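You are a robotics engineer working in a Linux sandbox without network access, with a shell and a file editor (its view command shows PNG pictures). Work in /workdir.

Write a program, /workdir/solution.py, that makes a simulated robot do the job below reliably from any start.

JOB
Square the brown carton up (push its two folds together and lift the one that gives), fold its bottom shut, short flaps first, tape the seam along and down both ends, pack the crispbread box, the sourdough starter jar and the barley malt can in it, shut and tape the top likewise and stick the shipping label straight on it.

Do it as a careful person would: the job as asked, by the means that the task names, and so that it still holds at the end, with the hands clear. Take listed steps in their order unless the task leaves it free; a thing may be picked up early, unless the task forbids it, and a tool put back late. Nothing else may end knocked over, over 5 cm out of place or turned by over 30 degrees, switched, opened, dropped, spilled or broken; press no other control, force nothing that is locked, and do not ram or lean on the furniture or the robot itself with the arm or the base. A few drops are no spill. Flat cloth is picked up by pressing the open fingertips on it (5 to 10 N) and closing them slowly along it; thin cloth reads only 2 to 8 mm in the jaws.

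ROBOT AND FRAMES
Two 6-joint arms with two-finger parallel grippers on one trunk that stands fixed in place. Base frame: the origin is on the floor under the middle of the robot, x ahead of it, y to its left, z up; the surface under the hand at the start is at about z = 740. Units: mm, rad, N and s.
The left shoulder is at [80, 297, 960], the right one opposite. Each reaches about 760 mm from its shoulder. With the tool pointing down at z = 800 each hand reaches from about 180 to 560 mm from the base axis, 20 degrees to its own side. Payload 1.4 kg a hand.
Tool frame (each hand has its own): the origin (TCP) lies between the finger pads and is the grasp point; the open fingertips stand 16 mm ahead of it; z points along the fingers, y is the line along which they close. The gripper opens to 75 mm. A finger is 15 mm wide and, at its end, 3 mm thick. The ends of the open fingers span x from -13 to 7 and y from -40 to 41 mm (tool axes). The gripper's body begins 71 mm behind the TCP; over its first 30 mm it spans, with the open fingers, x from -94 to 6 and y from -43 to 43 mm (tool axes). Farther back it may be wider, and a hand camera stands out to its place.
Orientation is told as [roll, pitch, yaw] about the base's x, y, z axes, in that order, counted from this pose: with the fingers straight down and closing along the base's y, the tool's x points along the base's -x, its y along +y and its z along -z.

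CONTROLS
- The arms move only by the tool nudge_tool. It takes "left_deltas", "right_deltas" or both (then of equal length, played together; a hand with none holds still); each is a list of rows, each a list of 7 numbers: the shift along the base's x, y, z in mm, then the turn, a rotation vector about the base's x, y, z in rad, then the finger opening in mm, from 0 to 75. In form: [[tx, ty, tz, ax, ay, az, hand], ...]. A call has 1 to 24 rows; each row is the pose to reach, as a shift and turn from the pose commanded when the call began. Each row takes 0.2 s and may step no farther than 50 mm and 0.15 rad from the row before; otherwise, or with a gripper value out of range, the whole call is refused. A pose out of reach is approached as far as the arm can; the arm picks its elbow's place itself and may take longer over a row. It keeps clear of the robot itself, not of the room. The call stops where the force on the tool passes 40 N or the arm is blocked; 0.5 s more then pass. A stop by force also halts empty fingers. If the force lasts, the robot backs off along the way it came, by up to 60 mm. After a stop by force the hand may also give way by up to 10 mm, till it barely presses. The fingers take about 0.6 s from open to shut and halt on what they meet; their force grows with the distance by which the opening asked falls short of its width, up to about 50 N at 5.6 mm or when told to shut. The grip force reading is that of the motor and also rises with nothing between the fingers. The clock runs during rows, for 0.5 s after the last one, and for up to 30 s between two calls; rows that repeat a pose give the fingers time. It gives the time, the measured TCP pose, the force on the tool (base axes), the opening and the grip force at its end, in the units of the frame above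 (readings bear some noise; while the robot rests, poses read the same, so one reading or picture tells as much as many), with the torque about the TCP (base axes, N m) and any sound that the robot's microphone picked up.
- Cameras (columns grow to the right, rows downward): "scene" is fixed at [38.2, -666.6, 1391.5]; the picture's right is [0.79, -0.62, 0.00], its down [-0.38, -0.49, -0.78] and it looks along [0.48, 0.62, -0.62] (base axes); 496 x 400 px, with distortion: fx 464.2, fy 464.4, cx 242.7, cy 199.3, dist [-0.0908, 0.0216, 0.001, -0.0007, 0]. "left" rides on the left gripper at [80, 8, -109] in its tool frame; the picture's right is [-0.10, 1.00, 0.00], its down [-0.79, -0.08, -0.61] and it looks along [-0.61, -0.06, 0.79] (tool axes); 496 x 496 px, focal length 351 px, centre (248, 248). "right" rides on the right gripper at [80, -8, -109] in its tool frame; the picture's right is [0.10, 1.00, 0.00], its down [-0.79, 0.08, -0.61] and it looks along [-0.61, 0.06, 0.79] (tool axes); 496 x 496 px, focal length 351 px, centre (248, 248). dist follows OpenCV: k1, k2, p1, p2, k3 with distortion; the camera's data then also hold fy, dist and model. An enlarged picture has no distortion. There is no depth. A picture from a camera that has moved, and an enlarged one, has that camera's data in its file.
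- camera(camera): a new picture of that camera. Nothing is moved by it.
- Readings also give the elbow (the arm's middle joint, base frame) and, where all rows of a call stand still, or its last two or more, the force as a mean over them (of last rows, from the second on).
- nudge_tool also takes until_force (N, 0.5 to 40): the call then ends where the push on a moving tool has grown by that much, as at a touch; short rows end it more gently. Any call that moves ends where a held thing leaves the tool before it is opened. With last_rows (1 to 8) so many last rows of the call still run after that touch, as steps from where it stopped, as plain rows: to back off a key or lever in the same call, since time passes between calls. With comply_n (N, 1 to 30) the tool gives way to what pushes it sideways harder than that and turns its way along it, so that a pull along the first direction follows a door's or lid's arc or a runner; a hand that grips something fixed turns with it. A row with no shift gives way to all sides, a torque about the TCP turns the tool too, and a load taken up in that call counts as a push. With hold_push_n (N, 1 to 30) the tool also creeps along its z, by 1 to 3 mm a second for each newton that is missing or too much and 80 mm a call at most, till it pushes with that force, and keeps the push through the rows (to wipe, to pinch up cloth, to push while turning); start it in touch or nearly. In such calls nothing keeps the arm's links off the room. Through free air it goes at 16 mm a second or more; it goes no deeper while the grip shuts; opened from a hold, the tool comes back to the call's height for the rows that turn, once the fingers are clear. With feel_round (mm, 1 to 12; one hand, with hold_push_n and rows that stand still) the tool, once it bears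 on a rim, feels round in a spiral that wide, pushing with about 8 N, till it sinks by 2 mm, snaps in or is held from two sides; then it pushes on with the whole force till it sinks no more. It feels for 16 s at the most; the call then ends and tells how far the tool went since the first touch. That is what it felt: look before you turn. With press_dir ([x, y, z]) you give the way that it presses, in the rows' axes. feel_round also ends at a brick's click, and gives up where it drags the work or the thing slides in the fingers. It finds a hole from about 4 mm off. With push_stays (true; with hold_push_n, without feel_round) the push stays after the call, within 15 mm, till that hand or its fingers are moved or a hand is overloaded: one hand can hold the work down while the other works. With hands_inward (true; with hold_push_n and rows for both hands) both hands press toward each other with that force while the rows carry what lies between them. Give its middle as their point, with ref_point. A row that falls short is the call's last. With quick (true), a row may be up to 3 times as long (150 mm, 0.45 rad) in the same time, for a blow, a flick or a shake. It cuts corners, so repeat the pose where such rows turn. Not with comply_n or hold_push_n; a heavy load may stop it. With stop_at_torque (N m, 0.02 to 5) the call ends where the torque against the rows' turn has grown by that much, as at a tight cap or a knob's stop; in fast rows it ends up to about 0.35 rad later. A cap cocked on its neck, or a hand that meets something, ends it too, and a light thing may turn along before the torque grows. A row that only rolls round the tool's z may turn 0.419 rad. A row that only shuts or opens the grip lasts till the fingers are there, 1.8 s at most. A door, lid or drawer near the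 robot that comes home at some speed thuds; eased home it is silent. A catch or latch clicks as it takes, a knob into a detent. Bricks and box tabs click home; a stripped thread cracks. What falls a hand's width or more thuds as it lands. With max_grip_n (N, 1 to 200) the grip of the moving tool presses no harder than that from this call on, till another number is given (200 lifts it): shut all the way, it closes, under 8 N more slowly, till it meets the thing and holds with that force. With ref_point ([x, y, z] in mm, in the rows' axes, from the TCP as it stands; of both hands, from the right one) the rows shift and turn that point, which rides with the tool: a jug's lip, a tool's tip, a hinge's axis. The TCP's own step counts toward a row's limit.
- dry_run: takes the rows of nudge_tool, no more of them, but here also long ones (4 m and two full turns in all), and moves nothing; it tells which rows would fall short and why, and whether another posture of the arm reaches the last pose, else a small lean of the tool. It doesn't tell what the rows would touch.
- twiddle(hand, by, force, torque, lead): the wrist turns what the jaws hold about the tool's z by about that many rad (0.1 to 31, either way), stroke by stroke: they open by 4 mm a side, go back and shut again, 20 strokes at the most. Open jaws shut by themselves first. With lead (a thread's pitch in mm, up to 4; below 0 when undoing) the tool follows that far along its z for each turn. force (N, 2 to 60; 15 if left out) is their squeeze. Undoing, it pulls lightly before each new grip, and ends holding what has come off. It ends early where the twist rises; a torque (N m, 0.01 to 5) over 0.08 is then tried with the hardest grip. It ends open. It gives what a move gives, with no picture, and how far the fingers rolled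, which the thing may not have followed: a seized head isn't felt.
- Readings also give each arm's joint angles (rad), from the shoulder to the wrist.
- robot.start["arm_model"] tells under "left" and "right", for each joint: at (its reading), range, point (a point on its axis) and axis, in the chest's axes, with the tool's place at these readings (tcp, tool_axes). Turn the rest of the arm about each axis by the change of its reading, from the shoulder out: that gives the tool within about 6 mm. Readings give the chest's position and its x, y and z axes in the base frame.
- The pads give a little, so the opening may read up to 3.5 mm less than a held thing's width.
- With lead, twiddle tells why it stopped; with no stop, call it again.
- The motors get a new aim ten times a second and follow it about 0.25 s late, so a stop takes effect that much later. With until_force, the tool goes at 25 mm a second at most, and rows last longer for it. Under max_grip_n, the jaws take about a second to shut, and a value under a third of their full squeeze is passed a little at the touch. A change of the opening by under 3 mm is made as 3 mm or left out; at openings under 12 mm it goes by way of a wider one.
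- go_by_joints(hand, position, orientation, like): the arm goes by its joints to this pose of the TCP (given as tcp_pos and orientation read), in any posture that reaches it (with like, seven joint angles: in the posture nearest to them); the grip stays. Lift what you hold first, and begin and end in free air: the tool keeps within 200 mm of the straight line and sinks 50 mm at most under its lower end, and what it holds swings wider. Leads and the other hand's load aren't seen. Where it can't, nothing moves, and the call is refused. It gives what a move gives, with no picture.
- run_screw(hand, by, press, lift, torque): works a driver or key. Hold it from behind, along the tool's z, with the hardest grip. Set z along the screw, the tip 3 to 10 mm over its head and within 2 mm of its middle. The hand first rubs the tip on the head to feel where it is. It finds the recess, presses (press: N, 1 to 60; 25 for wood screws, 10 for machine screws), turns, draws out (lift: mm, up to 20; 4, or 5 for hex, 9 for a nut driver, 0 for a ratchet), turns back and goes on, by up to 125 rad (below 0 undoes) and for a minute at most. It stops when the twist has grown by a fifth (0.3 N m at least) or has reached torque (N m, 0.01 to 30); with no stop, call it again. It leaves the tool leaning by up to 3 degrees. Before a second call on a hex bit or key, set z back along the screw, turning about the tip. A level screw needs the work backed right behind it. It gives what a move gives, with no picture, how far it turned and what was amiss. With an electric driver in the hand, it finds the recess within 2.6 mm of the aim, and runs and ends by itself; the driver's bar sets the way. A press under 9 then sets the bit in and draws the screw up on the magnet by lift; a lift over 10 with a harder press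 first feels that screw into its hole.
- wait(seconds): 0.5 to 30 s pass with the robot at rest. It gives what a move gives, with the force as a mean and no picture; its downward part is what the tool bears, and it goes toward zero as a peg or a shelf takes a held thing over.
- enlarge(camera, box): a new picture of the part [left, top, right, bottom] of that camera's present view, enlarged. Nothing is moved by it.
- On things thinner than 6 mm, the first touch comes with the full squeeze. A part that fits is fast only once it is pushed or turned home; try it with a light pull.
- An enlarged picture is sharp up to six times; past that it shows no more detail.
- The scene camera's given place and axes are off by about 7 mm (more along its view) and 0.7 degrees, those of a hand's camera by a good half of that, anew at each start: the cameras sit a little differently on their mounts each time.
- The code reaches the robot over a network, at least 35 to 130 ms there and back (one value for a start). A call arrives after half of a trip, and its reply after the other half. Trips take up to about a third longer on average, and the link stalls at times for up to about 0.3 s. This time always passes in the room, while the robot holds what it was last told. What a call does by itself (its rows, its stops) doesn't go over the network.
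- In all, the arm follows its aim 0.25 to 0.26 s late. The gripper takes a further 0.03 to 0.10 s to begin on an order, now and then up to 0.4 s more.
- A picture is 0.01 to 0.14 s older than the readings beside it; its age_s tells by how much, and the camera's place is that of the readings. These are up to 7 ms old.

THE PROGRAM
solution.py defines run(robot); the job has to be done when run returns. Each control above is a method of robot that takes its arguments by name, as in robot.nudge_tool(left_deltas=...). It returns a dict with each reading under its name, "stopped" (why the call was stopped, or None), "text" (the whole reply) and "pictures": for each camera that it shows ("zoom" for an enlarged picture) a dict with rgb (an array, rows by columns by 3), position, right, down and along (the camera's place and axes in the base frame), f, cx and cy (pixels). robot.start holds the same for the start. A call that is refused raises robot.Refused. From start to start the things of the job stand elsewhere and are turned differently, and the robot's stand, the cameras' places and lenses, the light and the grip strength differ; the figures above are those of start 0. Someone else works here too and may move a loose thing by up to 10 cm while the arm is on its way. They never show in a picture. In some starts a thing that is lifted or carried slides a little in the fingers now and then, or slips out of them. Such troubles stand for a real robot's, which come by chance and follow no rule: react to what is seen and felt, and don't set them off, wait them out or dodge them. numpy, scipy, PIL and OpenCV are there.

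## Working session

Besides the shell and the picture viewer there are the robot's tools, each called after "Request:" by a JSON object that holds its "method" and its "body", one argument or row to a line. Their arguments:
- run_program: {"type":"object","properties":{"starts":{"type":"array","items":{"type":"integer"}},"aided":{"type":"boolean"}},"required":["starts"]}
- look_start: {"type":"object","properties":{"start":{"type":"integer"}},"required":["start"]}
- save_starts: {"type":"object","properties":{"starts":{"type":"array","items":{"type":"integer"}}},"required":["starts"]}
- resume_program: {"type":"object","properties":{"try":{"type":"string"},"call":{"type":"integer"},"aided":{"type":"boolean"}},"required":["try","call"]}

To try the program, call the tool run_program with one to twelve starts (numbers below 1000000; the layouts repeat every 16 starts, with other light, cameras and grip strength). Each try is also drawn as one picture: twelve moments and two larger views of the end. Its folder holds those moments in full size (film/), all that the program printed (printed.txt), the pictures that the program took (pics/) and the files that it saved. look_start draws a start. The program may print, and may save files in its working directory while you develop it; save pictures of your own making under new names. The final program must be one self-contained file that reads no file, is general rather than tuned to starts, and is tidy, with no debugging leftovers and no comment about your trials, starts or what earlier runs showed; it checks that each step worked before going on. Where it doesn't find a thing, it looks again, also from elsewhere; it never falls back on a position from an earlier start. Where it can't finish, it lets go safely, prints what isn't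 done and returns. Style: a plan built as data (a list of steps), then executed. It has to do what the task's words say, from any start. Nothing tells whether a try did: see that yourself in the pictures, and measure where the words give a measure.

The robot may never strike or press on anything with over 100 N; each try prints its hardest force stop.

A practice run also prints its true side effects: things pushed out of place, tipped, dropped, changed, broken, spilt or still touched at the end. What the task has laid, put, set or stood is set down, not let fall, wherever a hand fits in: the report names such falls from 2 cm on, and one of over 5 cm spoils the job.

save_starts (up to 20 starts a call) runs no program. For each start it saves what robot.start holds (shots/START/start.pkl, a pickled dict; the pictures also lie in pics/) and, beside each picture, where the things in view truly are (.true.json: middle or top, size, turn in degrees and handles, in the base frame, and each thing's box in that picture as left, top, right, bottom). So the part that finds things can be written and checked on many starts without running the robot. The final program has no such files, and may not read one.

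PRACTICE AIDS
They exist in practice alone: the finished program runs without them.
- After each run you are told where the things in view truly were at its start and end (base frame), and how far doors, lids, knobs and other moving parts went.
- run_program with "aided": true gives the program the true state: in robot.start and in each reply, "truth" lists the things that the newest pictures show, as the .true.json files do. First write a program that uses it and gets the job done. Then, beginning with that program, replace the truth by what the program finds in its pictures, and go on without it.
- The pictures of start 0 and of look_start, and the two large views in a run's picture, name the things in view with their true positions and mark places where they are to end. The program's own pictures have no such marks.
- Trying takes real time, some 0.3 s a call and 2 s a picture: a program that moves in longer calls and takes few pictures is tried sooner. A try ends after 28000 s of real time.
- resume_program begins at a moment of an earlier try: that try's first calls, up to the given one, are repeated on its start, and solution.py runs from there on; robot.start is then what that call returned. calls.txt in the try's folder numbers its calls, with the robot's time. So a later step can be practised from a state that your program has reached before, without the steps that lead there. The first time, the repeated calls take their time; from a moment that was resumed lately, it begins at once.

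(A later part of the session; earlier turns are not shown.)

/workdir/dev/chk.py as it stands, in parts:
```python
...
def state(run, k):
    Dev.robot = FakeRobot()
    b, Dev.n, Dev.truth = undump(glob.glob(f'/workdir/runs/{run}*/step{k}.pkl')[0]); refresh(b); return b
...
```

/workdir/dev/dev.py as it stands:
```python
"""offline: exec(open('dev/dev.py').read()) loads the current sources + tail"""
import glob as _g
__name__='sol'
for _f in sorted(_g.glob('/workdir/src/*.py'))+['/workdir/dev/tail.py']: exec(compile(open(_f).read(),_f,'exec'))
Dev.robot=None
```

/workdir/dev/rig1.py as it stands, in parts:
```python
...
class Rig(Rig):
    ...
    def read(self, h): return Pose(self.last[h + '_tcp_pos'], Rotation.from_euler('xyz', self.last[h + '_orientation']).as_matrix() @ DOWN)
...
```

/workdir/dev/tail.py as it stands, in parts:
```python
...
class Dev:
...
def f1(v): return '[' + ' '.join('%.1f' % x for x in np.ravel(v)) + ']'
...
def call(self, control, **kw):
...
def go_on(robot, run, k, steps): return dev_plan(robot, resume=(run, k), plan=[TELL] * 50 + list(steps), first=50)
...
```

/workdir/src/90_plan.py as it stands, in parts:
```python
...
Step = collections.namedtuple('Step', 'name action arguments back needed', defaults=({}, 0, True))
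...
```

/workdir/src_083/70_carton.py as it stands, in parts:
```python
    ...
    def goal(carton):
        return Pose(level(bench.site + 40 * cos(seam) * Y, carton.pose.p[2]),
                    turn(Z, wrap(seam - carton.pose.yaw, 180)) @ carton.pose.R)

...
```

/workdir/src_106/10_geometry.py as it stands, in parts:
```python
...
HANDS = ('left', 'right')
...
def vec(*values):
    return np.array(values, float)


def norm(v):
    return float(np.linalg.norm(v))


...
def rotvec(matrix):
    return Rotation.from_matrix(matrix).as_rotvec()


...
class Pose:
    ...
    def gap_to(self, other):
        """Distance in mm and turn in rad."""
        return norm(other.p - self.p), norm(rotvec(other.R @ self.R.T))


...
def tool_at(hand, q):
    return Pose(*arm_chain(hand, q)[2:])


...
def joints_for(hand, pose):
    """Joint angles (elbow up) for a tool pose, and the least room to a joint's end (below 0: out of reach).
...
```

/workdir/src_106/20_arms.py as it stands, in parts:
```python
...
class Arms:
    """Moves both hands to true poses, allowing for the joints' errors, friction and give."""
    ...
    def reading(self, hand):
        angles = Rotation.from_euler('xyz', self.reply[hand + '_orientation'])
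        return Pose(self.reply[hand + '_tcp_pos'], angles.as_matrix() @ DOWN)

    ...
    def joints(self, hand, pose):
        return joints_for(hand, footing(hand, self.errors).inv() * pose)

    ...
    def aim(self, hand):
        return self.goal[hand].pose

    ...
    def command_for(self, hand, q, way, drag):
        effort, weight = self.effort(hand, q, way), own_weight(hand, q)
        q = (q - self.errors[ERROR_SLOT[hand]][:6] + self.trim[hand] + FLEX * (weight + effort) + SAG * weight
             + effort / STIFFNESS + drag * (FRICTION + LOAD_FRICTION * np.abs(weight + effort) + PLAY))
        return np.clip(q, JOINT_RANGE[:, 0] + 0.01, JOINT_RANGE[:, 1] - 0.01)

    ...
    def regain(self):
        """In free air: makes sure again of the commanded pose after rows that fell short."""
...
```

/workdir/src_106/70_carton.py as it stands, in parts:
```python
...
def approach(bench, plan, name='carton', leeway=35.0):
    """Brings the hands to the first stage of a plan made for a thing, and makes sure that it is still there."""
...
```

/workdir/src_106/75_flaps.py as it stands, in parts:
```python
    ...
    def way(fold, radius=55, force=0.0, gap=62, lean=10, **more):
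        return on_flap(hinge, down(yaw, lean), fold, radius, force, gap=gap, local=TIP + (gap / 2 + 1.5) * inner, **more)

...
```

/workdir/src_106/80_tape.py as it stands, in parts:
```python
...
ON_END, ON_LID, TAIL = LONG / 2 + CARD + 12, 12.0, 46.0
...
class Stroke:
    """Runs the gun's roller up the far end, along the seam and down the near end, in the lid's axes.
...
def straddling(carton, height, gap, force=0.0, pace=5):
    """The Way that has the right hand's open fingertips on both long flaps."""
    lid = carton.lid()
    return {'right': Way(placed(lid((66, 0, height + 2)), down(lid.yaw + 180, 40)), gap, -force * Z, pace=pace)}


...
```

```bash
cd /workdir; cat > tmp/q1.py <<'E'
exec(open('/workdir/dev/chk.py').read())
import glob
for d in sorted(glob.glob('/workdir/runs/107_start*')):
    run = os.path.basename(d)
    for k in (8, 18):
        try: b = state(run, k)
        except Exception as e: continue
        a = b.arms
        s, r = a.sent['left'], a.reading('left')
        q = a.joints('left', a.aim('left'))[0]
        up = tool_at('left', a.command_for('left', q, a.goal['left'], vec(0,-1,-1,-1,0,0)))
        print(run, k, 'lead', f1(s.p - r.p), '%.1f' % norm(s.p - r.p), 'ang %.2f' % s.gap_to(r)[1], 'drag', f1(a.drag['left']), 'trim', f1(1000*a.trim['left']), 'up lead %.1f' % norm(up.p - r.p), 'q', ' '.join('%.2f' % x for x in q))
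E
python3 tmp/q1.py; grep -c "blocked" runs/10[5-7]_start*/log.txt; grep -n "blocked" runs/10[5-7]_start*/log.txt | cut -c1-150
```

```text
107_start101 8 lead [5.2 -5.8 48.0] 48.6 ang 0.17 drag [1.0 1.0 -1.0 1.0 1.0 1.0] trim [0.0 0.0 0.0 0.0 0.0 0.0] up lead 96.6 q 0.72 0.38 1.65 -0.28 0.85 -0.90
107_start101 18 lead [5.2 -6.8 47.8] 48.6 ang 0.17 drag [1.0 1.0 -1.0 1.0 1.0 1.0] trim [0.0 0.0 0.0 0.0 0.0 0.0] up lead 96.6 q 0.71 0.39 1.66 -0.31 0.84 -0.88
107_start104 8 lead [6.5 -3.4 45.5] 46.1 ang 0.20 drag [1.0 1.0 1.0 -1.0 1.0 -1.0] trim [0.0 3.8 -6.7 -2.9 5.3 -2.6] up lead 98.3 q 0.72 0.33 1.70 -0.27 0.87 -0.91
107_start104 18 lead [5.7 -6.6 47.3] 48.1 ang 0.17 drag [1.0 1.0 -1.0 1.0 1.0 1.0] trim [0.0 3.2 -3.6 12.3 2.9 0.0] up lead 94.9 q 0.72 0.34 1.70 -0.28 0.87 -0.90
107_start105 8 lead [5.7 -6.9 49.2] 50.0 ang 0.17 drag [1.0 1.0 -1.0 1.0 1.0 1.0] trim [0.0 0.0 0.0 0.0 0.0 0.0] up lead 98.0 q 0.71 0.37 1.64 -0.25 0.87 -0.91
107_start105 18 lead [5.5 -6.7 47.7] 48.5 ang 0.17 drag [1.0 1.0 -1.0 1.0 1.0 1.0] trim [0.0 0.0 0.0 0.0 0.0 0.0] up lead 96.3 q 0.70 0.37 1.65 -0.26 0.86 -0.90
107_start106 8 lead [5.6 -5.3 50.9] 51.5 ang 0.18 drag [1.0 1.0 -1.0 0.4 1.0 1.0] trim [0.0 0.0 0.0 0.0 0.0 0.0] up lead 96.0 q 0.73 0.35 1.64 -0.22 0.89 -0.91
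107_start106 18 lead [-0.2 -6.9 42.6] 43.2 ang 0.18 drag [1.0 1.0 1.0 -1.0 -1.0 1.0] trim [0.0 0.0 -4.6 -0.4 1.5 -0.3] up lead 97.6 q 0.72 0.35 1.66 -0.23 0.89 -0.91
107_start108 8 lead [5.2 -5.5 50.7] 51.3 ang 0.18 drag [1.0 1.0 -1.0 1.0 1.0 1.0] trim [0.0 4.1 -11.1 3.1 0.0 0.0] up lead 98.7 q 0.70 0.36 1.68 -0.32 0.83 -0.90
107_start108 18 lead [4.4 -5.8 51.2] 51.7 ang 0.18 drag [1.0 1.0 -1.0 0.2 1.0 1.0] trim [0.0 0.0 0.0 0.0 0.0 0.0] up lead 95.0 q 0.71 0.35 1.68 -0.29 0.85 -0.90
107_start109 8 lead [2.7 0.5 59.3] 59.3 ang 0.22 drag [-1.0 1.0 -1.0 -1.0 -1.0 -1.0] trim [0.0 0.0 0.0 0.0 0.0 0.0] up lead 96.6 q 0.73 0.37 1.68 -0.34 0.84 -0.87
107_start110 8 lead [2.5 -9.2 40.8] 41.9 ang 0.18 drag [1.0 1.0 1.0 -1.0 -1.0 1.0] trim [0.0 5.0 -13.1 5.4 -2.4 -0.2] up lead 97.1 q 0.68 0.42 1.57 -0.25 0.82 -0.91
107_start110 18 lead [3.6 -12.0 49.9] 51.4 ang 0.18 drag [1.0 1.0 -1.0 1.0 -1.0 1.0] trim [0.0 7.9 -17.1 0.0 -1.9 0.0] up lead 99.7 q 0.69 0.42 1.56 -0.22 0.85 -0.93
107_start111 8 lead [3.5 -5.7 48.0] 48.4 ang 0.17 drag [1.0 1.0 -1.0 1.0 1.0 1.0] trim [0.0 0.0 0.0 0.0 0.0 0.0] up lead 96.0 q 0.71 0.37 1.66 -0.33 0.81 -0.87
107_start111 18 lead [2.1 -0.5 41.6] 41.7 ang 0.18 drag [-1.0 1.0 1.0 -1.0 -1.0 1.0] trim [-1.8 0.0 -8.8 -6.1 -2.4 1.2] up lead 96.6 q 0.71 0.38 1.67 -0.35 0.80 -0.86
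107_start97 8 lead [-3.1 -5.0 45.8] 46.2 ang 0.20 drag [1.0 1.0 1.0 -1.0 -1.0 1.0] trim [0.0 4.1 -9.3 -11.1 -1.8 3.3] up lead 101.3 q 0.74 0.37 1.66 -0.33 0.83 -0.86
107_start97 18 lead [3.2 -6.3 49.1] 49.6 ang 0.17 drag [1.0 1.0 -1.0 0.8 1.0 1.0] trim [0.0 0.0 0.0 0.0 0.0 0.0] up lead 96.0 q 0.73 0.36 1.67 -0.29 0.86 -0.88
107_start98 8 lead [6.6 -6.5 49.3] 50.2 ang 0.18 drag [1.0 1.0 -1.0 0.6 1.0 1.0] trim [0.0 0.0 0.0 0.0 0.0 0.0] up lead 95.4 q 0.72 0.36 1.64 -0.23 0.87 -0.91
107_start98 18 lead [6.9 -5.7 47.0] 47.9 ang 0.17 drag [1.0 1.0 -1.0 1.0 1.0 1.0] trim [0.0 0.0 0.0 0.0 0.0 0.0] up lead 95.2 q 0.70 0.37 1.65 -0.27 0.84 -0.90
runs/105_start18/log.txt:0
runs/105_start19/log.txt:0
runs/105_start20/log.txt:0
runs/105_start22/log.txt:0
runs/105_start31/log.txt:0
runs/105_start42/log.txt:0
runs/105_start46/log.txt:0
runs/105_start59/log.txt:0
runs/107_start101/log.txt:0
runs/107_start104/log.txt:0
runs/107_start105/log.txt:3
runs/107_start106/log.txt:0
runs/107_start108/log.txt:0
runs/107_start109/log.txt:14
runs/107_start110/log.txt:0
runs/107_start111/log.txt:0
runs/107_start97/log.txt:0
runs/107_start98/log.txt:0
runs/107_start105/log.txt:273:  [408] >> stopped in row 7 (right hand): the arm was blocked (hand on something outside); the commanded pose is now the
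runs/107_start105/log.txt:274:  [414] >> stopped in row 2 (right hand): the arm was blocked (hand on something outside); the commanded pose is now the
runs/107_start105/log.txt:275:  [420] >> stopped in row 1 (right hand): the arm was blocked (hand on something outside); the commanded pose is now the
runs/107_start109/log.txt:137:  [210] >> stopped in row 1 (left hand): the arm was blocked; the commanded pose is now the measured one
runs/107_start109/log.txt:143:  [218] >> stopped in row 2 (left hand): the arm was blocked; the commanded pose is now the measured one
runs/107_start109/log.txt:144:  [219] >> stopped in row 3 (left hand): the arm was blocked; the commanded pose is now the measured one
runs/107_start109/log.txt:145:TROUBLE 8 Trouble('stopped in row 3 (left hand): the arm was blocked') after_stop:494 < run:477 < run_stages:2658 < go:1
runs/107_start109/log.txt:147:Could not tape the bottom: stopped in row 3 (left hand): the arm was blocked.
runs/107_start109/log.txt:151:  [224] >> stopped in row 2 (left hand): the arm was blocked; the commanded pose is now the measured one
runs/107_start109/log.txt:152:  [225] >> stopped in row 3 (left hand): the arm was blocked; the commanded pose is now the measured one
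runs/107_start109/log.txt:154:Could not fetch the tape gun for the bottom: stopped in row 3 (left hand): the arm was blocked.
runs/107_start109/log.txt:158:  [228] >> stopped in row 2 (left hand): the arm was blocked; the commanded pose is now the measured one
runs/107_start109/log.txt:159:  [229] >> stopped in row 3 (left hand): the arm was blocked; the commanded pose is now the measured one
runs/107_start109/log.txt:161:Could not fetch the tape gun for the bottom: stopped in row 3 (left hand): the arm was blocked.
runs/107_start109/log.txt:164:  [231] >> stopped in row 2 (left hand): the arm was blocked; the commanded pose is now the measured one
runs/107_start109/log.txt:165:  [232] >> stopped in row 3 (left hand): the arm was blocked; the commanded pose is now the measured one
runs/107_start109/log.txt:167:Could not fetch the tape gun for the bottom: stopped in row 3 (left hand): the arm was blocked.
```

```bash
cd /workdir; grep -n -B6 -A14 "TROUBLE (ignored)" runs/107_start98/log.txt | cut -c1-220
```

```text
398-[591]  r tip=[520.7 -453.8 752.5] e=[-3.7 -1.7 -4.7] eR=[-0.2 0.6 -0.5] F=[-0.5 -1.0 1.7] gap=59.7
399-[592]  r tip=[520.7 -453.7 752.4] e=[-3.7 -1.6 -4.8] eR=[-0.2 0.6 -0.5] F=[-1.2 0.1 1.6] gap=59.7
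400-[593]  r tip=[496.8 -457.0 805.6] e=[2.8 -1.1 2.7] eR=[-0.2 -0.6 0.1] F=[5.0 -1.0 -2.1] gap=59.7
401-[595] see tape gun [622.2 -427.7 769.0] yaw 5.8 | err [1.2 0.3 0.0] yaw 6.0 tilt 0 m=0.68 moved 8
402-== step 20 after call 595 clock 1032.7 real 1930 check the tape on the top
403-[599] see carton [451.3 36.3 792.5] yaw 32.0 fold 88 flaps [[90, 90, 90, 90], [90, 90, 90, 90]] | err [-1.3 1.0 0.5] 0.1deg fold 88 bb=90 bt=90 fb=90 ft=90 lb=95 lt=94 rb=90? rt=90 m=0.88 moved 1
404:TROUBLE (ignored) the seam is not taped from end to end
405-   tape on left [100 100 100 100 100 100 100  95  77  44  16   7  11  16]
406-   tape on right [100 100 100 100 100 100 100 100 100 100 100  94  84  76]
407-   tape on scene [ 50  50  49  31  29 100 100 100 100 100 100  33  23  18]
408-   tape off left [12 16 25 25 27 27 27 27 23 23  9 16 23 23]
409-   tape off right [ 4 14 20 25 24 26 26 24 24 21 17 13 14 15]
410-   tape off scene [15 14 14 14 16 35 19 18 17 16 13 12 14 16]
411-== step 21 after call 599 clock 1037.5 real 1938 lay the label on the carton
412-[601]  l tip=[397.5 108.3 956.7] e=[-0.1 -1.8 0.5] eR=[0.0 -0.3 -0.5] F=[-3.7 1.9 -1.4] gap=74.8
413-[601]  r tip=[393.5 -67.6 940.3] e=[0.1 -0.7 2.5] eR=[-0.5 -0.9 0.8] F=[-4.9 -2.1 -2.8] gap=74.8
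414-[604] see carton [451.3 36.5 792.5] yaw 32.1 fold 88 flaps [[90, 90, 90, 90], [90, 90, 90, 90]] | err [-1.4 1.1 0.5] 0.1deg fold 88 bb=90 bt=90 fb=90 ft=90 lb=95 lt=94 rb=90? rt=90 m=0.87 moved 0
415-[607] see shipping label NOT FOUND; expected shipping label [433.7 64.4 844.9] yaw 32.1 | err [-126.3 -254.6 29.9] yaw -61.0 tilt 0
416-[609]  l tip=[398.1 108.2 957.0] e=[0.5 -2.0 0.8] eR=[0.0 -0.3 -0.5] F=[-3.2 2.0 -0.7] gap=39.7
417-[612] see label feeder [556.3 317.4 815.0] yaw 29.1 | err [-3.7 -1.6 0.0] yaw -61.0 tilt 0 m=0.73 moved 1
418-[613]  l tip=[520.4 297.3 824.6] e=[0.7 0.3 3.1] eR=[0.0 -0.4 0.3] F=[-4.1 0.8 3.5] gap=39.7
```

```bash
cd /workdir; ls runs/107_start98/pics | tail -30 | tr '\n' ' '; cat dev/pics; rm -f tmp/a.png; dev/pics 107_start98 597 598 599 c=3 s=496
```

```text
677_zoom.json 677_zoom.png 688_left.json 688_left.png 689_right.json 689_right.png 690_zoom.json 690_zoom.png 691_left.json 691_left.png 692_right.json 692_right.png 693_zoom.json 693_zoom.png 697_left.json 697_left.png 698_zoom.json 698_zoom.png 710_left.json 710_left.png 711_right.json 711_right.png 712_zoom.json 712_zoom.png 713_left.json 713_left.png 714_right.json 714_right.png 715_zoom.json 715_zoom.png #!/usr/bin/env python3
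"""pics RUN n n n ... [c=3] [s=400]: montage of a run's pictures"""
import cv2, glob, sys, os, numpy as np
o=dict(c=3,s=400); ims=[]; run=None
for a in sys.argv[1:]:
    if '=' in a: o[a[0]]=int(a[2:])
for a in sys.argv[1:]:
    if '=' in a: continue
    if '_' in a: run=a; continue
    calls=[int(l.split()[0]) for l in open(f'/workdir/runs/{run}/calls.txt') if l.split()[-1] in ('camera','enlarge')]
    fs=[p for p in sorted(glob.glob(f'/workdir/runs/{run}/pics/*.png'),key=lambda p:int(os.path.basename(p).split('_')[0])) if not os.path.basename(p).startswith('000')]
    m=dict(zip(calls[::-1],fs[::-1])); f=[m[int(a)]] if int(a) in m else []
    if len(calls)!=len(fs): print('counts',len(calls),len(fs))
    if not f: print('none',a); continue
    S=o['s']; im=cv2.imread(f[0]); s=S/max(im.shape[:2]); im=cv2.resize(im,None,fx=s,fy=s,interpolation=cv2.INTER_AREA); c=np.zeros((S,S,3),np.uint8); c[:im.shape[0],:im.shape[1]]=im[:S,:S]; ims.append(c)
c=min(o['c'],len(ims)); ims+=[0*ims[0]]*(-len(ims)%c)
if os.path.exists('/workdir/tmp/a.png'): os.remove('/workdir/tmp/a.png')
cv2.imwrite('/workdir/tmp/a.png',np.vstack([np.hstack(ims[i:i+c]) for i in range(0,len(ims),c)]))
```

View /workdir/tmp/a.png

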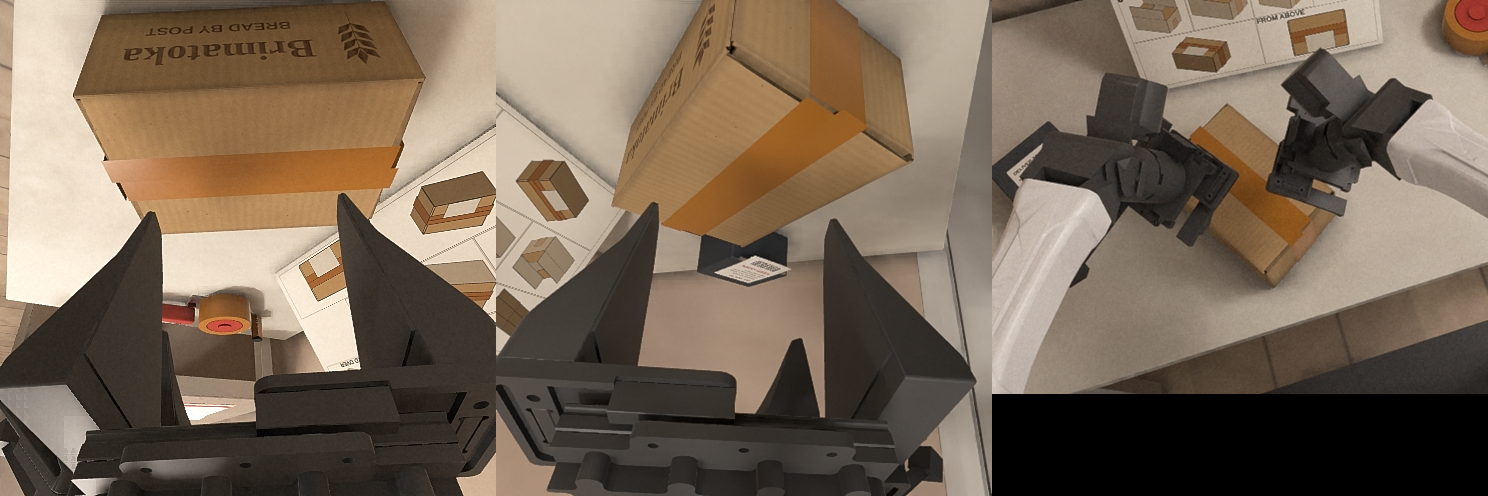

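```bash
cd /workdir; grep -n "def shade" -A16 src/30_vision.py; grep -n "def eye" -A12 src/30_vision.py
cat > dev/exp.py <<'E'
TRIES = 3
def probe(b):
    a = b.arms
    def tell(tag):
        r = a.reading('left'); print(f'[{Dev.n}]', tag, 'reading', f1(r.p), 'q', a.reply['left_joint angles'], 'F', a.reply['left_wrist_force'], 'stopped', a.reply['stopped'])
    def rows(tag, zs):
        a.call('nudge_tool', left_deltas=[[0, 0, float(z), 0, 0, 0, 0] for z in zs]); tell(tag)
    print('sent', f1(a.sent['left'].p)); tell('start')
    rows('still', [0, 0, 0])
    for i in range(6): rows('up4', [4, 4, 4, 4])
    a.call('wait', seconds=2); tell('wait')
    rows('still', [0, 0, 0])
    rows('up20', [20, 20, 20]); rows('up20', [20, 20, 20]); rows('up20', [20, 20, 20])
    a.call('wait', seconds=2); tell('wait')
    a.adrift = {'left'}; a.regain(); tell('regain')
    a.call('wait', seconds=2); tell('wait')
    rows('still', [0, 0, 0])
    rows('up20', [20, 20, 20]); rows('up20', [20, 20, 20]); rows('up20', [20, 20, 20]); rows('up20', [20, 20, 20])
    rows('up45', [45, 90, 90, 90]); rows('still', [0, 0, 0])
def run(robot):
    go_on(robot, '107_start109', 8, [Step('probe', probe)])
E
dev/build
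```

```text
313:    def shade(self, views, points, kind):
314-        """How much each point looks like that kind of surface, as a mean over the views that show it."""
315-        total, count = np.zeros(points.shape[:-1]), np.zeros(points.shape[:-1])
316-        for view in views:
317-            eye = view.eye(self.arms.errors)
318-            uv, depth = view.pixels(eye, points)
319-            shown = (depth > 60) & (sample(view.hidden(self.arms.errors, depth.mean()), uv, 1.0) < 0.5)
320-            total, count = total + shown * sample(view.colour(kind), uv), count + shown
321-        return np.where(count > 0, total / np.maximum(count, 1), math.nan)
62:    def eye(self, errors):
63-        """The camera's true pose."""
64-        own = errors[ERROR_SLOT[self.camera]]
65-        if self.camera == 'scene':
66-            return displaced(self.told, own)
67-        return true_tool(self.camera, self.joints[self.camera], errors) * displaced(self.told, own[12:])
68-
69:    def eye_by_errors(self, errors):
70-        """How the camera shifts and turns with each unknown error."""
71-        change = np.zeros((6, len(errors)))
72-        if self.camera == 'scene':
73-            change[:, ERROR_SLOT['scene']] = np.eye(6)
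74-        else:
75-            q = self.joints[self.camera] + errors[ERROR_SLOT[self.camera]][:6]
76-            place, by_foot = footing(self.camera, errors).inv()(self.eye(errors).p), np.eye(6)
77-            by_foot[:3, 3:] = -skew(place - FOOT[self.camera])
78-            change[:, ERROR_SLOT[self.camera]] = np.hstack(
79-                [jacobian(self.camera, q, place), by_foot, np.kron(np.eye(2), tool_at(self.camera, q).R)])
80-        return change
81-
2761 lines
```

Request:
{"method": "resume_program", "body": {
  "try": "107_start109",
  "call": 215,
  "aided": true
}}

```text
start 109: the program ran to its end; ended at 411 s after 22 calls; force stops 0; side effects: pk gun is still touched; picture: runs/108_start109/film.png
truly, at the start (base frame, mm): brown carton middle [389.0, 123.0, 742.0], turned -76.0 degrees; crispbread box middle [330.0, 316.0, 773.0], turned 159.0 degrees; brown carton inside top [346.0, 112.0, 818.0], turned -76.0 degrees; sourdough starter jar middle [301.0, -286.0, 776.0], turned -79.0 degrees; barley malt can middle [341.0, -203.0, 775.0], turned -29.0 degrees; shipping label middle [489.0, 364.0, 815.0], turned -119.0 degrees; brown carton back bottom flap middle [339.0, -44.0, 751.0], turned to 0.0 degrees (shut 90.0, open 0.0); brown carton left bottom flap middle [298.0, 137.0, 748.0], turned to 0.0 degrees (shut 90.0, open 0.0); brown carton left wall middle [380.0, 157.0, 748.0], turned to 2.0 degrees (shut 90.0, open 0.0); brown carton back wall middle [425.0, -22.0, 751.0], turned to 178.0 degrees (shut 90.0, open 0.0); brown carton front bottom flap middle [303.0, 102.0, 742.0], turned to 0.0 degrees (shut 90.0, open 0.0); brown carton left top flap middle [463.0, 178.0, 748.0], turned to 0.0 degrees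 (shut 90.0, open 0.0); label feeder middle [512.0, 352.0, 777.0], turned -119.0 degrees; brown carton front top flap middle [475.0, 145.0, 742.0], turned to 0.0 degrees (shut 90.0, open 0.0); brown carton back top flap middle [511.0, 0.0, 751.0], turned to 0.0 degrees (shut 90.0, open 0.0); bakery door lever middle [89.0, 636.0, 1021.0], turned to -0.0 degrees (shut 0.0, open 40.0)
truly, at the end (base frame, mm): brown carton middle [413.0, 95.0, 866.0], turned -148.0 degrees; crispbread box middle [297.0, 373.0, 773.0], turned -163.0 degrees; brown carton inside top [453.0, 30.0, 911.0], turned -148.0 degrees; sourdough starter jar middle [273.0, -356.0, 776.0], turned -79.0 degrees; barley malt can middle [364.0, -355.0, 775.0], turned -29.0 degrees; shipping label middle [489.0, 364.0, 815.0], turned -119.0 degrees; red tape gun middle [492.0, -151.0, 1240.0], turned -2.0 degrees; brown carton back bottom flap middle [472.0, -13.0, 940.0], turned to 53.1 degrees (shut 90.0, open 0.0); brown carton right bottom flap middle [389.0, -12.0, 910.0], turned to 94.8 degrees (shut 90.0, open 0.0); brown carton right wall middle [355.0, -31.0, 866.0], turned to 87.4 degrees (shut 90.0, open 0.0); brown carton front bottom flap middle [428.0, 70.0, 941.0], turned to 51.2 degrees (shut 90.0, open 0.0); brown carton back wall middle [488.0, -39.0, 866.0], turned to 92.6 degrees (shut 90.0, open 0.0); brown carton left bottom flap middle [512.0, 69.0, 910.0], turned to 95.0 degrees (shut 90.0, open 0.0); brown carton right top flap middle [355.0, -31.0, 782.0], turned to -0.0 degrees (shut 90.0, open 0.0); brown carton back top flap middle [488.0, -38.0, 778.0], turned to 0.6 degrees (shut 90.0, open 0.0)
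truly, parts that move: brown carton back bottom flap turns from 90 (shut) to 0 (open) degrees: 0 at the start, -1.3 to 90.5 on the way, 53.1 at the end; brown carton left bottom flap turns from 90 (shut) to 0 (open) degrees: 0 at the start, 0 to 172 on the way, 95 at the end; brown carton left wall turns from 90 (shut) to 0 (open) degrees: 2 at the start, 2 to 135 on the way, 87.4 at the end; brown carton back wall turns from 90 (shut) to 0 (open) degrees: 178 at the start, 45 to 178 on the way, 92.6 at the end; brown carton front bottom flap turns from 90 (shut) to 0 (open) degrees: 0 at the start, -1.5 to 90.5 on the way, 51.2 at the end; brown carton left top flap turns from 90 (shut) to 0 (open) degrees: 0 at the start, 0 to 3.6 on the way, 1.2 at the end; brown carton front top flap turns from 90 (shut) to 0 (open) degrees: 0 at the start, -3.7 to 1.6 on the way, 1.6 at the end; brown carton back top flap turns from 90 (shut) to 0 (open) degrees: 0 at the start, -0.9 to 5.9 on the way, 0.6 at the end
```

```bash
cd /workdir; cut -c1-250 runs/108_start109/log.txt
```

```text
== step 50 after call 215 clock 380.9 real 0 probe
sent [439.7 -149.2 1176.7]
[215] start reading [437.0 -149.7 1117.4] q [0.73, 0.363, 0.0, 1.67, -0.424, 0.845, -0.949] F [-4.9, 3.2, -4.7] stopped None
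[216] still reading [437.4 -149.6 1117.7] q [0.73, 0.363, 0.0, 1.669, -0.424, 0.845, -0.949] F [-6.3, 5.2, -5.1] stopped None
[217] up4 reading [437.9 -150.1 1122.5] q [0.73, 0.363, 0.0, 1.658, -0.424, 0.845, -0.949] F [-5.7, 4.1, -5.4] stopped None
[218] up4 reading [438.7 -150.6 1127.6] q [0.73, 0.363, 0.0, 1.646, -0.424, 0.845, -0.949] F [-4.7, 4.2, -6.0] stopped None
[219] up4 reading [439.7 -151.2 1133.5] q [0.73, 0.363, 0.0, 1.634, -0.422, 0.845, -0.949] F [-5.0, 4.0, -6.4] stopped None
[220] up4 reading [440.4 -151.6 1137.8] q [0.73, 0.363, 0.0, 1.621, -0.417, 0.845, -0.949] F [-4.7, 3.0, -7.3] stopped None
[221] up4 reading [440.9 -151.8 1139.8] q [0.728, 0.363, 0.0, 1.609, -0.4, 0.845, -0.949] F [-4.3, 3.0, -6.1] stopped None
[222] up4 reading [441.5 -152.2 1145.3] q [0.728, 0.363, 0.0, 1.588, -0.38, 0.845, -0.949] F [-4.7, 4.2, -6.4] stopped None
[223] wait reading [441.8 -152.2 1146.0] q [0.728, 0.363, 0.0, 1.587, -0.38, 0.845, -0.949] F [-4.2, 2.9, -6.7] stopped None
[224] still reading [441.9 -152.1 1146.3] q [0.728, 0.365, 0.0, 1.587, -0.38, 0.845, -0.949] F [-5.0, 2.5, -6.0] stopped None
[225] up20 reading [443.3 -153.2 1166.2] q [0.728, 0.365, 0.0, 1.508, -0.304, 0.843, -0.951] F [-3.5, 2.6, -6.7] stopped None
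[226] up20 reading [443.9 -153.7 1189.1] q [0.726, 0.365, 0.0, 1.421, -0.222, 0.843, -0.951] F [-4.0, 3.1, -7.0] stopped None
[227] up20 reading [443.4 -152.7 1216.5] q [0.726, 0.365, 0.0, 1.323, -0.138, 0.843, -0.953] F [-4.9, 4.1, -6.6] stopped None
[228] wait reading [443.4 -152.8 1216.5] q [0.726, 0.367, 0.0, 1.321, -0.138, 0.843, -0.953] F [-4.5, 3.3, -7.1] stopped None
[229] regain reading [441.3 -152.0 1196.7] q [0.726, 0.368, 0.0, 1.328, -0.068, 0.843, -0.93] F [-0.3, -0.4, -2.2] stopped None
[230] wait reading [441.2 -152.0 1191.7] q [0.728, 0.37, 0.0, 1.33, -0.058, 0.843, -0.925] F [-0.1, 1.3, -2.4] stopped None
[231] still reading [441.2 -152.0 1191.3] q [0.728, 0.37, 0.0, 1.33, -0.058, 0.843, -0.925] F [-0.3, 0.3, -2.9] stopped None
[232] up20 reading [441.4 -152.6 1191.1] q [0.728, 0.387, 0.0, 1.271, 0.028, 0.841, -0.923] F [-6.0, 5.1, -7.9] stopped None
[233] up20 reading [441.2 -154.2 1214.9] q [0.73, 0.41, 0.0, 1.147, 0.12, 0.841, -0.923] F [-6.1, 4.7, -9.1] stopped None
[234] up20 reading [443.2 -154.0 1234.0] q [0.726, 0.445, 0.0, 1.018, 0.216, 0.841, -0.923] F [-7.5, 6.6, -10.3] stopped None
[235] up20 reading [444.4 -154.5 1256.5] q [0.726, 0.501, 0.0, 0.841, 0.333, 0.84, -0.923] F [-5.9, 5.7, -9.6] stopped None
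  [236] >> left hand out of reach, approached as far as the arm can: row 1 (row 1: the arm is stretched; short by 16.0 mm and 0.0 rad)
[236] up45 reading [443.6 -155.1 1292.2] q [0.728, 0.698, 0.0, 0.344, 0.614, 0.841, -0.922] F [-3.2, 3.4, -5.9] stopped None
[237] still reading [445.0 -156.3 1284.6] q [0.728, 0.707, 0.0, 0.342, 0.63, 0.841, -0.922] F [-3.5, 2.0, -6.1] stopped None
== step 51 after call 237 clock 411.4 real 33 END
```

```bash
cd /workdir; cat > dev/exp.py <<'E'
TRIES = 3
_c2 = Arms.call
def call2(self, control, **kw):
    before = {h: (self.sent[h].p.copy(), self.reading(h).p, np.array(self.reply[h + '_joint angles'])) for h in HANDS}
    r = _c2(self, control, **kw)
    if 'left_deltas' in kw:
        s, m, q = before['left']; rows = np.array(kw['left_deltas'])
        print(f'[{Dev.n}] clock {r["clock"]} lead0 {f1(s - m)} rows', ' '.join(f1(x[:3]) for x in rows[:5]), len(rows), 'moved', f1(self.reading('left').p - m), 'lead1 %.1f' % norm(s + rows[-1][:3] - self.reading('left').p), 'dq', np.round(1000 * (np.array(r['left_joint angles']) - q)))
    elif control == 'go_by_joints': print(f'[{Dev.n}] gbj', kw['hand'], f1(self.reading('left').p - before['left'][1]))
    return r
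Arms.call = call2
def probe(b):
    a = b.arms
    try: approach(b, lambda carton: [{**straddling(carton, 75, 66), 'left': Stroke(b).way(-ON_END - 25, 50)}])
    except Trouble as e: print('T', e)
    for rate in (6, 12):
        a.adrift = {'left'}; a.regain(); a.call('wait', seconds=1)
        q = joints_for('left', a.sent['left'])[0]
        for i in range(1, 72 // rate + 1):
            P = tool_at('left', q - i * rate / 72 * vec(0, 0.06, 0.035, 0.1, 0, 0)); s = a.sent['left']
            r = a.call('nudge_tool', left_deltas=[[*map(float, P.p - s.p), *map(float, rotvec(P.R @ s.R.T)), 0]] * 4); a.sent['left'] = P
            if r['stopped']: break
def run(robot):
    go_on(robot, '107_start109', 8, [Step('probe', probe)])
E
dev/build
```

```text
2764 lines
```

Request:
{"method": "resume_program", "body": {
  "try": "107_start109",
  "call": 215,
  "aided": true
}}

```text
start 109: the program ran to its end; ended at 406 s after 18 calls; force stops 0; side effects: pk gun is still touched; pk gun does not stay where it was left; picture: runs/109_start109/film.png
truly, at the start (base frame, mm): brown carton middle [389.0, 123.0, 742.0], turned -76.0 degrees; crispbread box middle [330.0, 316.0, 773.0], turned 159.0 degrees; brown carton inside top [346.0, 112.0, 818.0], turned -76.0 degrees; sourdough starter jar middle [301.0, -286.0, 776.0], turned -79.0 degrees; barley malt can middle [341.0, -203.0, 775.0], turned -29.0 degrees; shipping label middle [489.0, 364.0, 815.0], turned -119.0 degrees; brown carton back bottom flap middle [339.0, -44.0, 751.0], turned to 0.0 degrees (shut 90.0, open 0.0); brown carton left bottom flap middle [298.0, 137.0, 748.0], turned to 0.0 degrees (shut 90.0, open 0.0); brown carton left wall middle [380.0, 157.0, 748.0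], turned to 2.0 degrees (shut 90.0, open 0.0); brown carton back wall middle [425.0, -22.0, 751.0], turned to 178.0 degrees (shut 90.0, open 0.0); brown carton front bottom flap middle [303.0, 102.0, 742.0], turned to 0.0 degrees (shut 90.0, open 0.0); brown carton left top flap middle [463.0, 178.0, 748.0], turned to 0.0 degrees (shut 90.0, open 0.0); label feeder middle [512.0, 352.0, 777.0], turned -119.0 degrees; brown carton front top flap middle [475.0, 145.0, 742.0], turned to 0.0 degrees (shut 90.0, open 0.0); brown carton back top flap middle [511.0, 0.0, 751.0], turned to 0.0 degrees (shut 90.0, open 0.0); bakery door lever middle [89.0, 636.0, 1021.0], turned to -0.0 degrees (shut 0.0, open 40.0)
truly, at the end (base frame, mm): brown carton middle [413.0, 95.0, 866.0], turned -148.0 degrees; crispbread box middle [297.0, 373.0, 773.0], turned -163.0 degrees; brown carton inside top [453.0, 30.0, 911.0], turned -148.0 degrees; sourdough starter jar middle [273.0, -356.0, 776.0], turned -79.0 degrees; barley malt can middle [364.0, -355.0, 775.0], turned -29.0 degrees; shipping label middle [489.0, 364.0, 815.0], turned -119.0 degrees; red tape gun middle [462.0, -109.0, 984.0], turned 19.0 degrees; brown carton back bottom flap middle [472.0, -13.0, 940.0], turned to 53.1 degrees (shut 90.0, open 0.0); brown carton right bottom flap middle [389.0, -12.0, 910.0], turned to 94.8 degrees (shut 90.0, open 0.0); brown carton back wall middle [488.0, -39.0, 866.0], turned to 92.6 degrees (shut 90.0, open 0.0); brown carton right wall middle [355.0, -31.0, 866.0], turned to 87.4 degrees (shut 90.0, open 0.0); brown carton front bottom flap middle [428.0, 70.0, 941.0], turned to 51.2 degrees (shut 90.0, open 0.0); brown carton left bottom flap middle [512.0, 69.0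, 910.0], turned to 95.0 degrees (shut 90.0, open 0.0); brown carton back top flap middle [488.0, -38.0, 778.0], turned to 0.6 degrees (shut 90.0, open 0.0); brown carton right top flap middle [355.0, -31.0, 782.0], turned to -0.0 degrees (shut 90.0, open 0.0); brown carton front top flap middle [413.0, 94.0, 778.0], turned to 1.6 degrees (shut 90.0, open 0.0)
truly, parts that move: brown carton back bottom flap turns from 90 (shut) to 0 (open) degrees: 0 at the start, 0 to 53.1 on the way, 53.1 at the end; brown carton left bottom flap turns from 90 (shut) to 0 (open) degrees: 0 at the start, 0 to 95 on the way, 95 at the end; brown carton left wall turns from 90 (shut) to 0 (open) degrees: 2 at the start, 2 to 2 on the way, 2 at the end; brown carton back wall turns from 90 (shut) to 0 (open) degrees: 178 at the start, 92.6 to 178 on the way, 92.6 at the end; brown carton front bottom flap turns from 90 (shut) to 0 (open) degrees: 0 at the start, 0 to 51.2 on the way, 51.2 at the end; brown carton left top flap turns from 90 (shut) to 0 (open) degrees: 0 at the start, 0 to 0 on the way, 0 at the end; brown carton front top flap turns from 90 (shut) to 0 (open) degrees: 0 at the start, 0 to 1.6 on the way, 1.6 at the end; brown carton back top flap turns from 90 (shut) to 0 (open) degrees: 0 at the start, 0 to 0.6 on the way, 0.6 at the end
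```

```bash
cd /workdir; cut -c1-280 runs/109_start109/log.txt
```

```text
== step 50 after call 215 clock 380.9 real 0 probe
[216] gbj left [-3.6 1.6 -18.3]
[217] gbj right [-0.7 0.4 -4.5]
  [218] >> stopped in row 2 (left hand): the arm was blocked; the commanded pose is now the measured one
[218] clock 385.2 lead0 [4.3 -2.0 22.8] rows [3.2 8.0 23.0] [6.5 16.1 46.0] 2 moved [7.2 13.4 -17.2] lead1 86.1 dq [-28.   0.   0.   5.  68.  -2.  38.]
  [219] >> stopped in row 3 (left hand): the arm was blocked; the commanded pose is now the measured one
[219] clock 386.9 lead0 [0.0 0.0 0.0] rows [0.2 -2.0 32.1] [0.3 -4.1 64.1] [0.4 -5.2 98.0] 3 moved [3.8 -4.9 18.2] lead1 79.9 dq [  4.   3.   0. -25. -42.   2. -23.]
T stopped in row 3 (left hand): the arm was blocked
[220] gbj left [-4.2 2.9 -18.9]
[222] clock 390.6 lead0 [4.4 -3.5 20.6] rows [0.1 -0.1 5.9] [0.1 -0.1 5.9] [0.1 -0.1 5.9] [0.1 -0.1 5.9] 4 moved [-0.2 0.0 -0.3] lead1 27.5 dq [0. 0. 0. 0. 0. 2. 3.]
[223] clock 391.9 lead0 [4.7 -3.6 26.8] rows [0.0 -0.0 5.9] [0.0 -0.0 5.9] [0.0 -0.0 5.9] [0.0 -0.0 5.9] 4 moved [-0.2 -0.2 -0.1] lead1 33.4 dq [2. 0. 0. 1. 0. 0. 0.]
[224] clock 393.3 lead0 [4.9 -3.4 32.9] rows [-0.1 0.0 6.0] [-0.1 0.0 6.0] [-0.1 0.0 6.0] [-0.1 0.0 6.0] 4 moved [0.0 0.1 0.0] lead1 39.3 dq [-2.  0.  0.  0.  2.  0. -2.]
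[225] clock 394.7 lead0 [4.8 -3.4 38.8] rows [-0.1 0.1 6.0] [-0.1 0.1 6.0] [-0.1 0.1 6.0] [-0.1 0.1 6.0] 4 moved [0.6 0.6 0.0] lead1 45.2 dq [0. 0. 0. 0. 0. 0. 0.]
[226] clock 396.0 lead0 [4.1 -3.9 44.8] rows [-0.2 0.1 6.0] [-0.2 0.1 6.0] [-0.2 0.1 6.0] [-0.2 0.1 6.0] 4 moved [-0.1 -0.1 0.1] lead1 51.0 dq [0. 0. 0. 0. 0. 0. 4.]
  [227] >> stopped in row 4 (left hand): the arm was blocked; the commanded pose is now the measured one
[227] clock 397.9 lead0 [4.0 -3.7 50.7] rows [-0.2 0.2 6.0] [-0.2 0.2 6.0] [-0.2 0.2 6.0] [-0.2 0.2 6.0] 4 moved [-5.0 3.0 -15.2] lead1 72.7 dq [ 0.  2.  0.  4. 58. -2. 16.]
[228] gbj left [-5.3 4.1 -14.7]
[230] clock 401.6 lead0 [6.6 -5.0 17.4] rows [0.9 -0.8 11.5] [0.9 -0.8 11.5] [0.9 -0.8 11.5] [0.9 -0.8 11.5] 4 moved [-0.1 -0.2 0.2] lead1 30.2 dq [0. 0. 0. 0. 0. 0. 0.]
[231] clock 403.0 lead0 [7.6 -5.6 28.7] rows [0.7 -0.6 11.6] [0.7 -0.6 11.6] [0.7 -0.6 11.6] [0.7 -0.6 11.6] 4 moved [-0.2 -0.8 0.2] lead1 41.3 dq [2. 0. 0. 0. 2. 4. 0.]
[232] clock 404.4 lead0 [8.5 -5.4 40.1] rows [0.5 -0.4 11.6] [0.5 -0.4 11.6] [0.5 -0.4 11.6] [0.5 -0.4 11.6] 4 moved [1.1 1.2 0.4] lead1 52.4 dq [-4.  0.  0. -2.  0.  0.  0.]
  [233] >> stopped in row 4 (left hand): the arm was blocked; the commanded pose is now the measured one
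[233] clock 406.2 lead0 [7.9 -7.0 51.3] rows [0.3 -0.2 11.7] [0.3 -0.2 11.7] [0.3 -0.2 11.7] [0.3 -0.2 11.7] 4 moved [-3.0 1.8 -6.3] lead1 70.8 dq [ 2.  0.  0.  4. 23. -2. 12.]
== step 51 after call 233 clock 406.2 real 36 END
```

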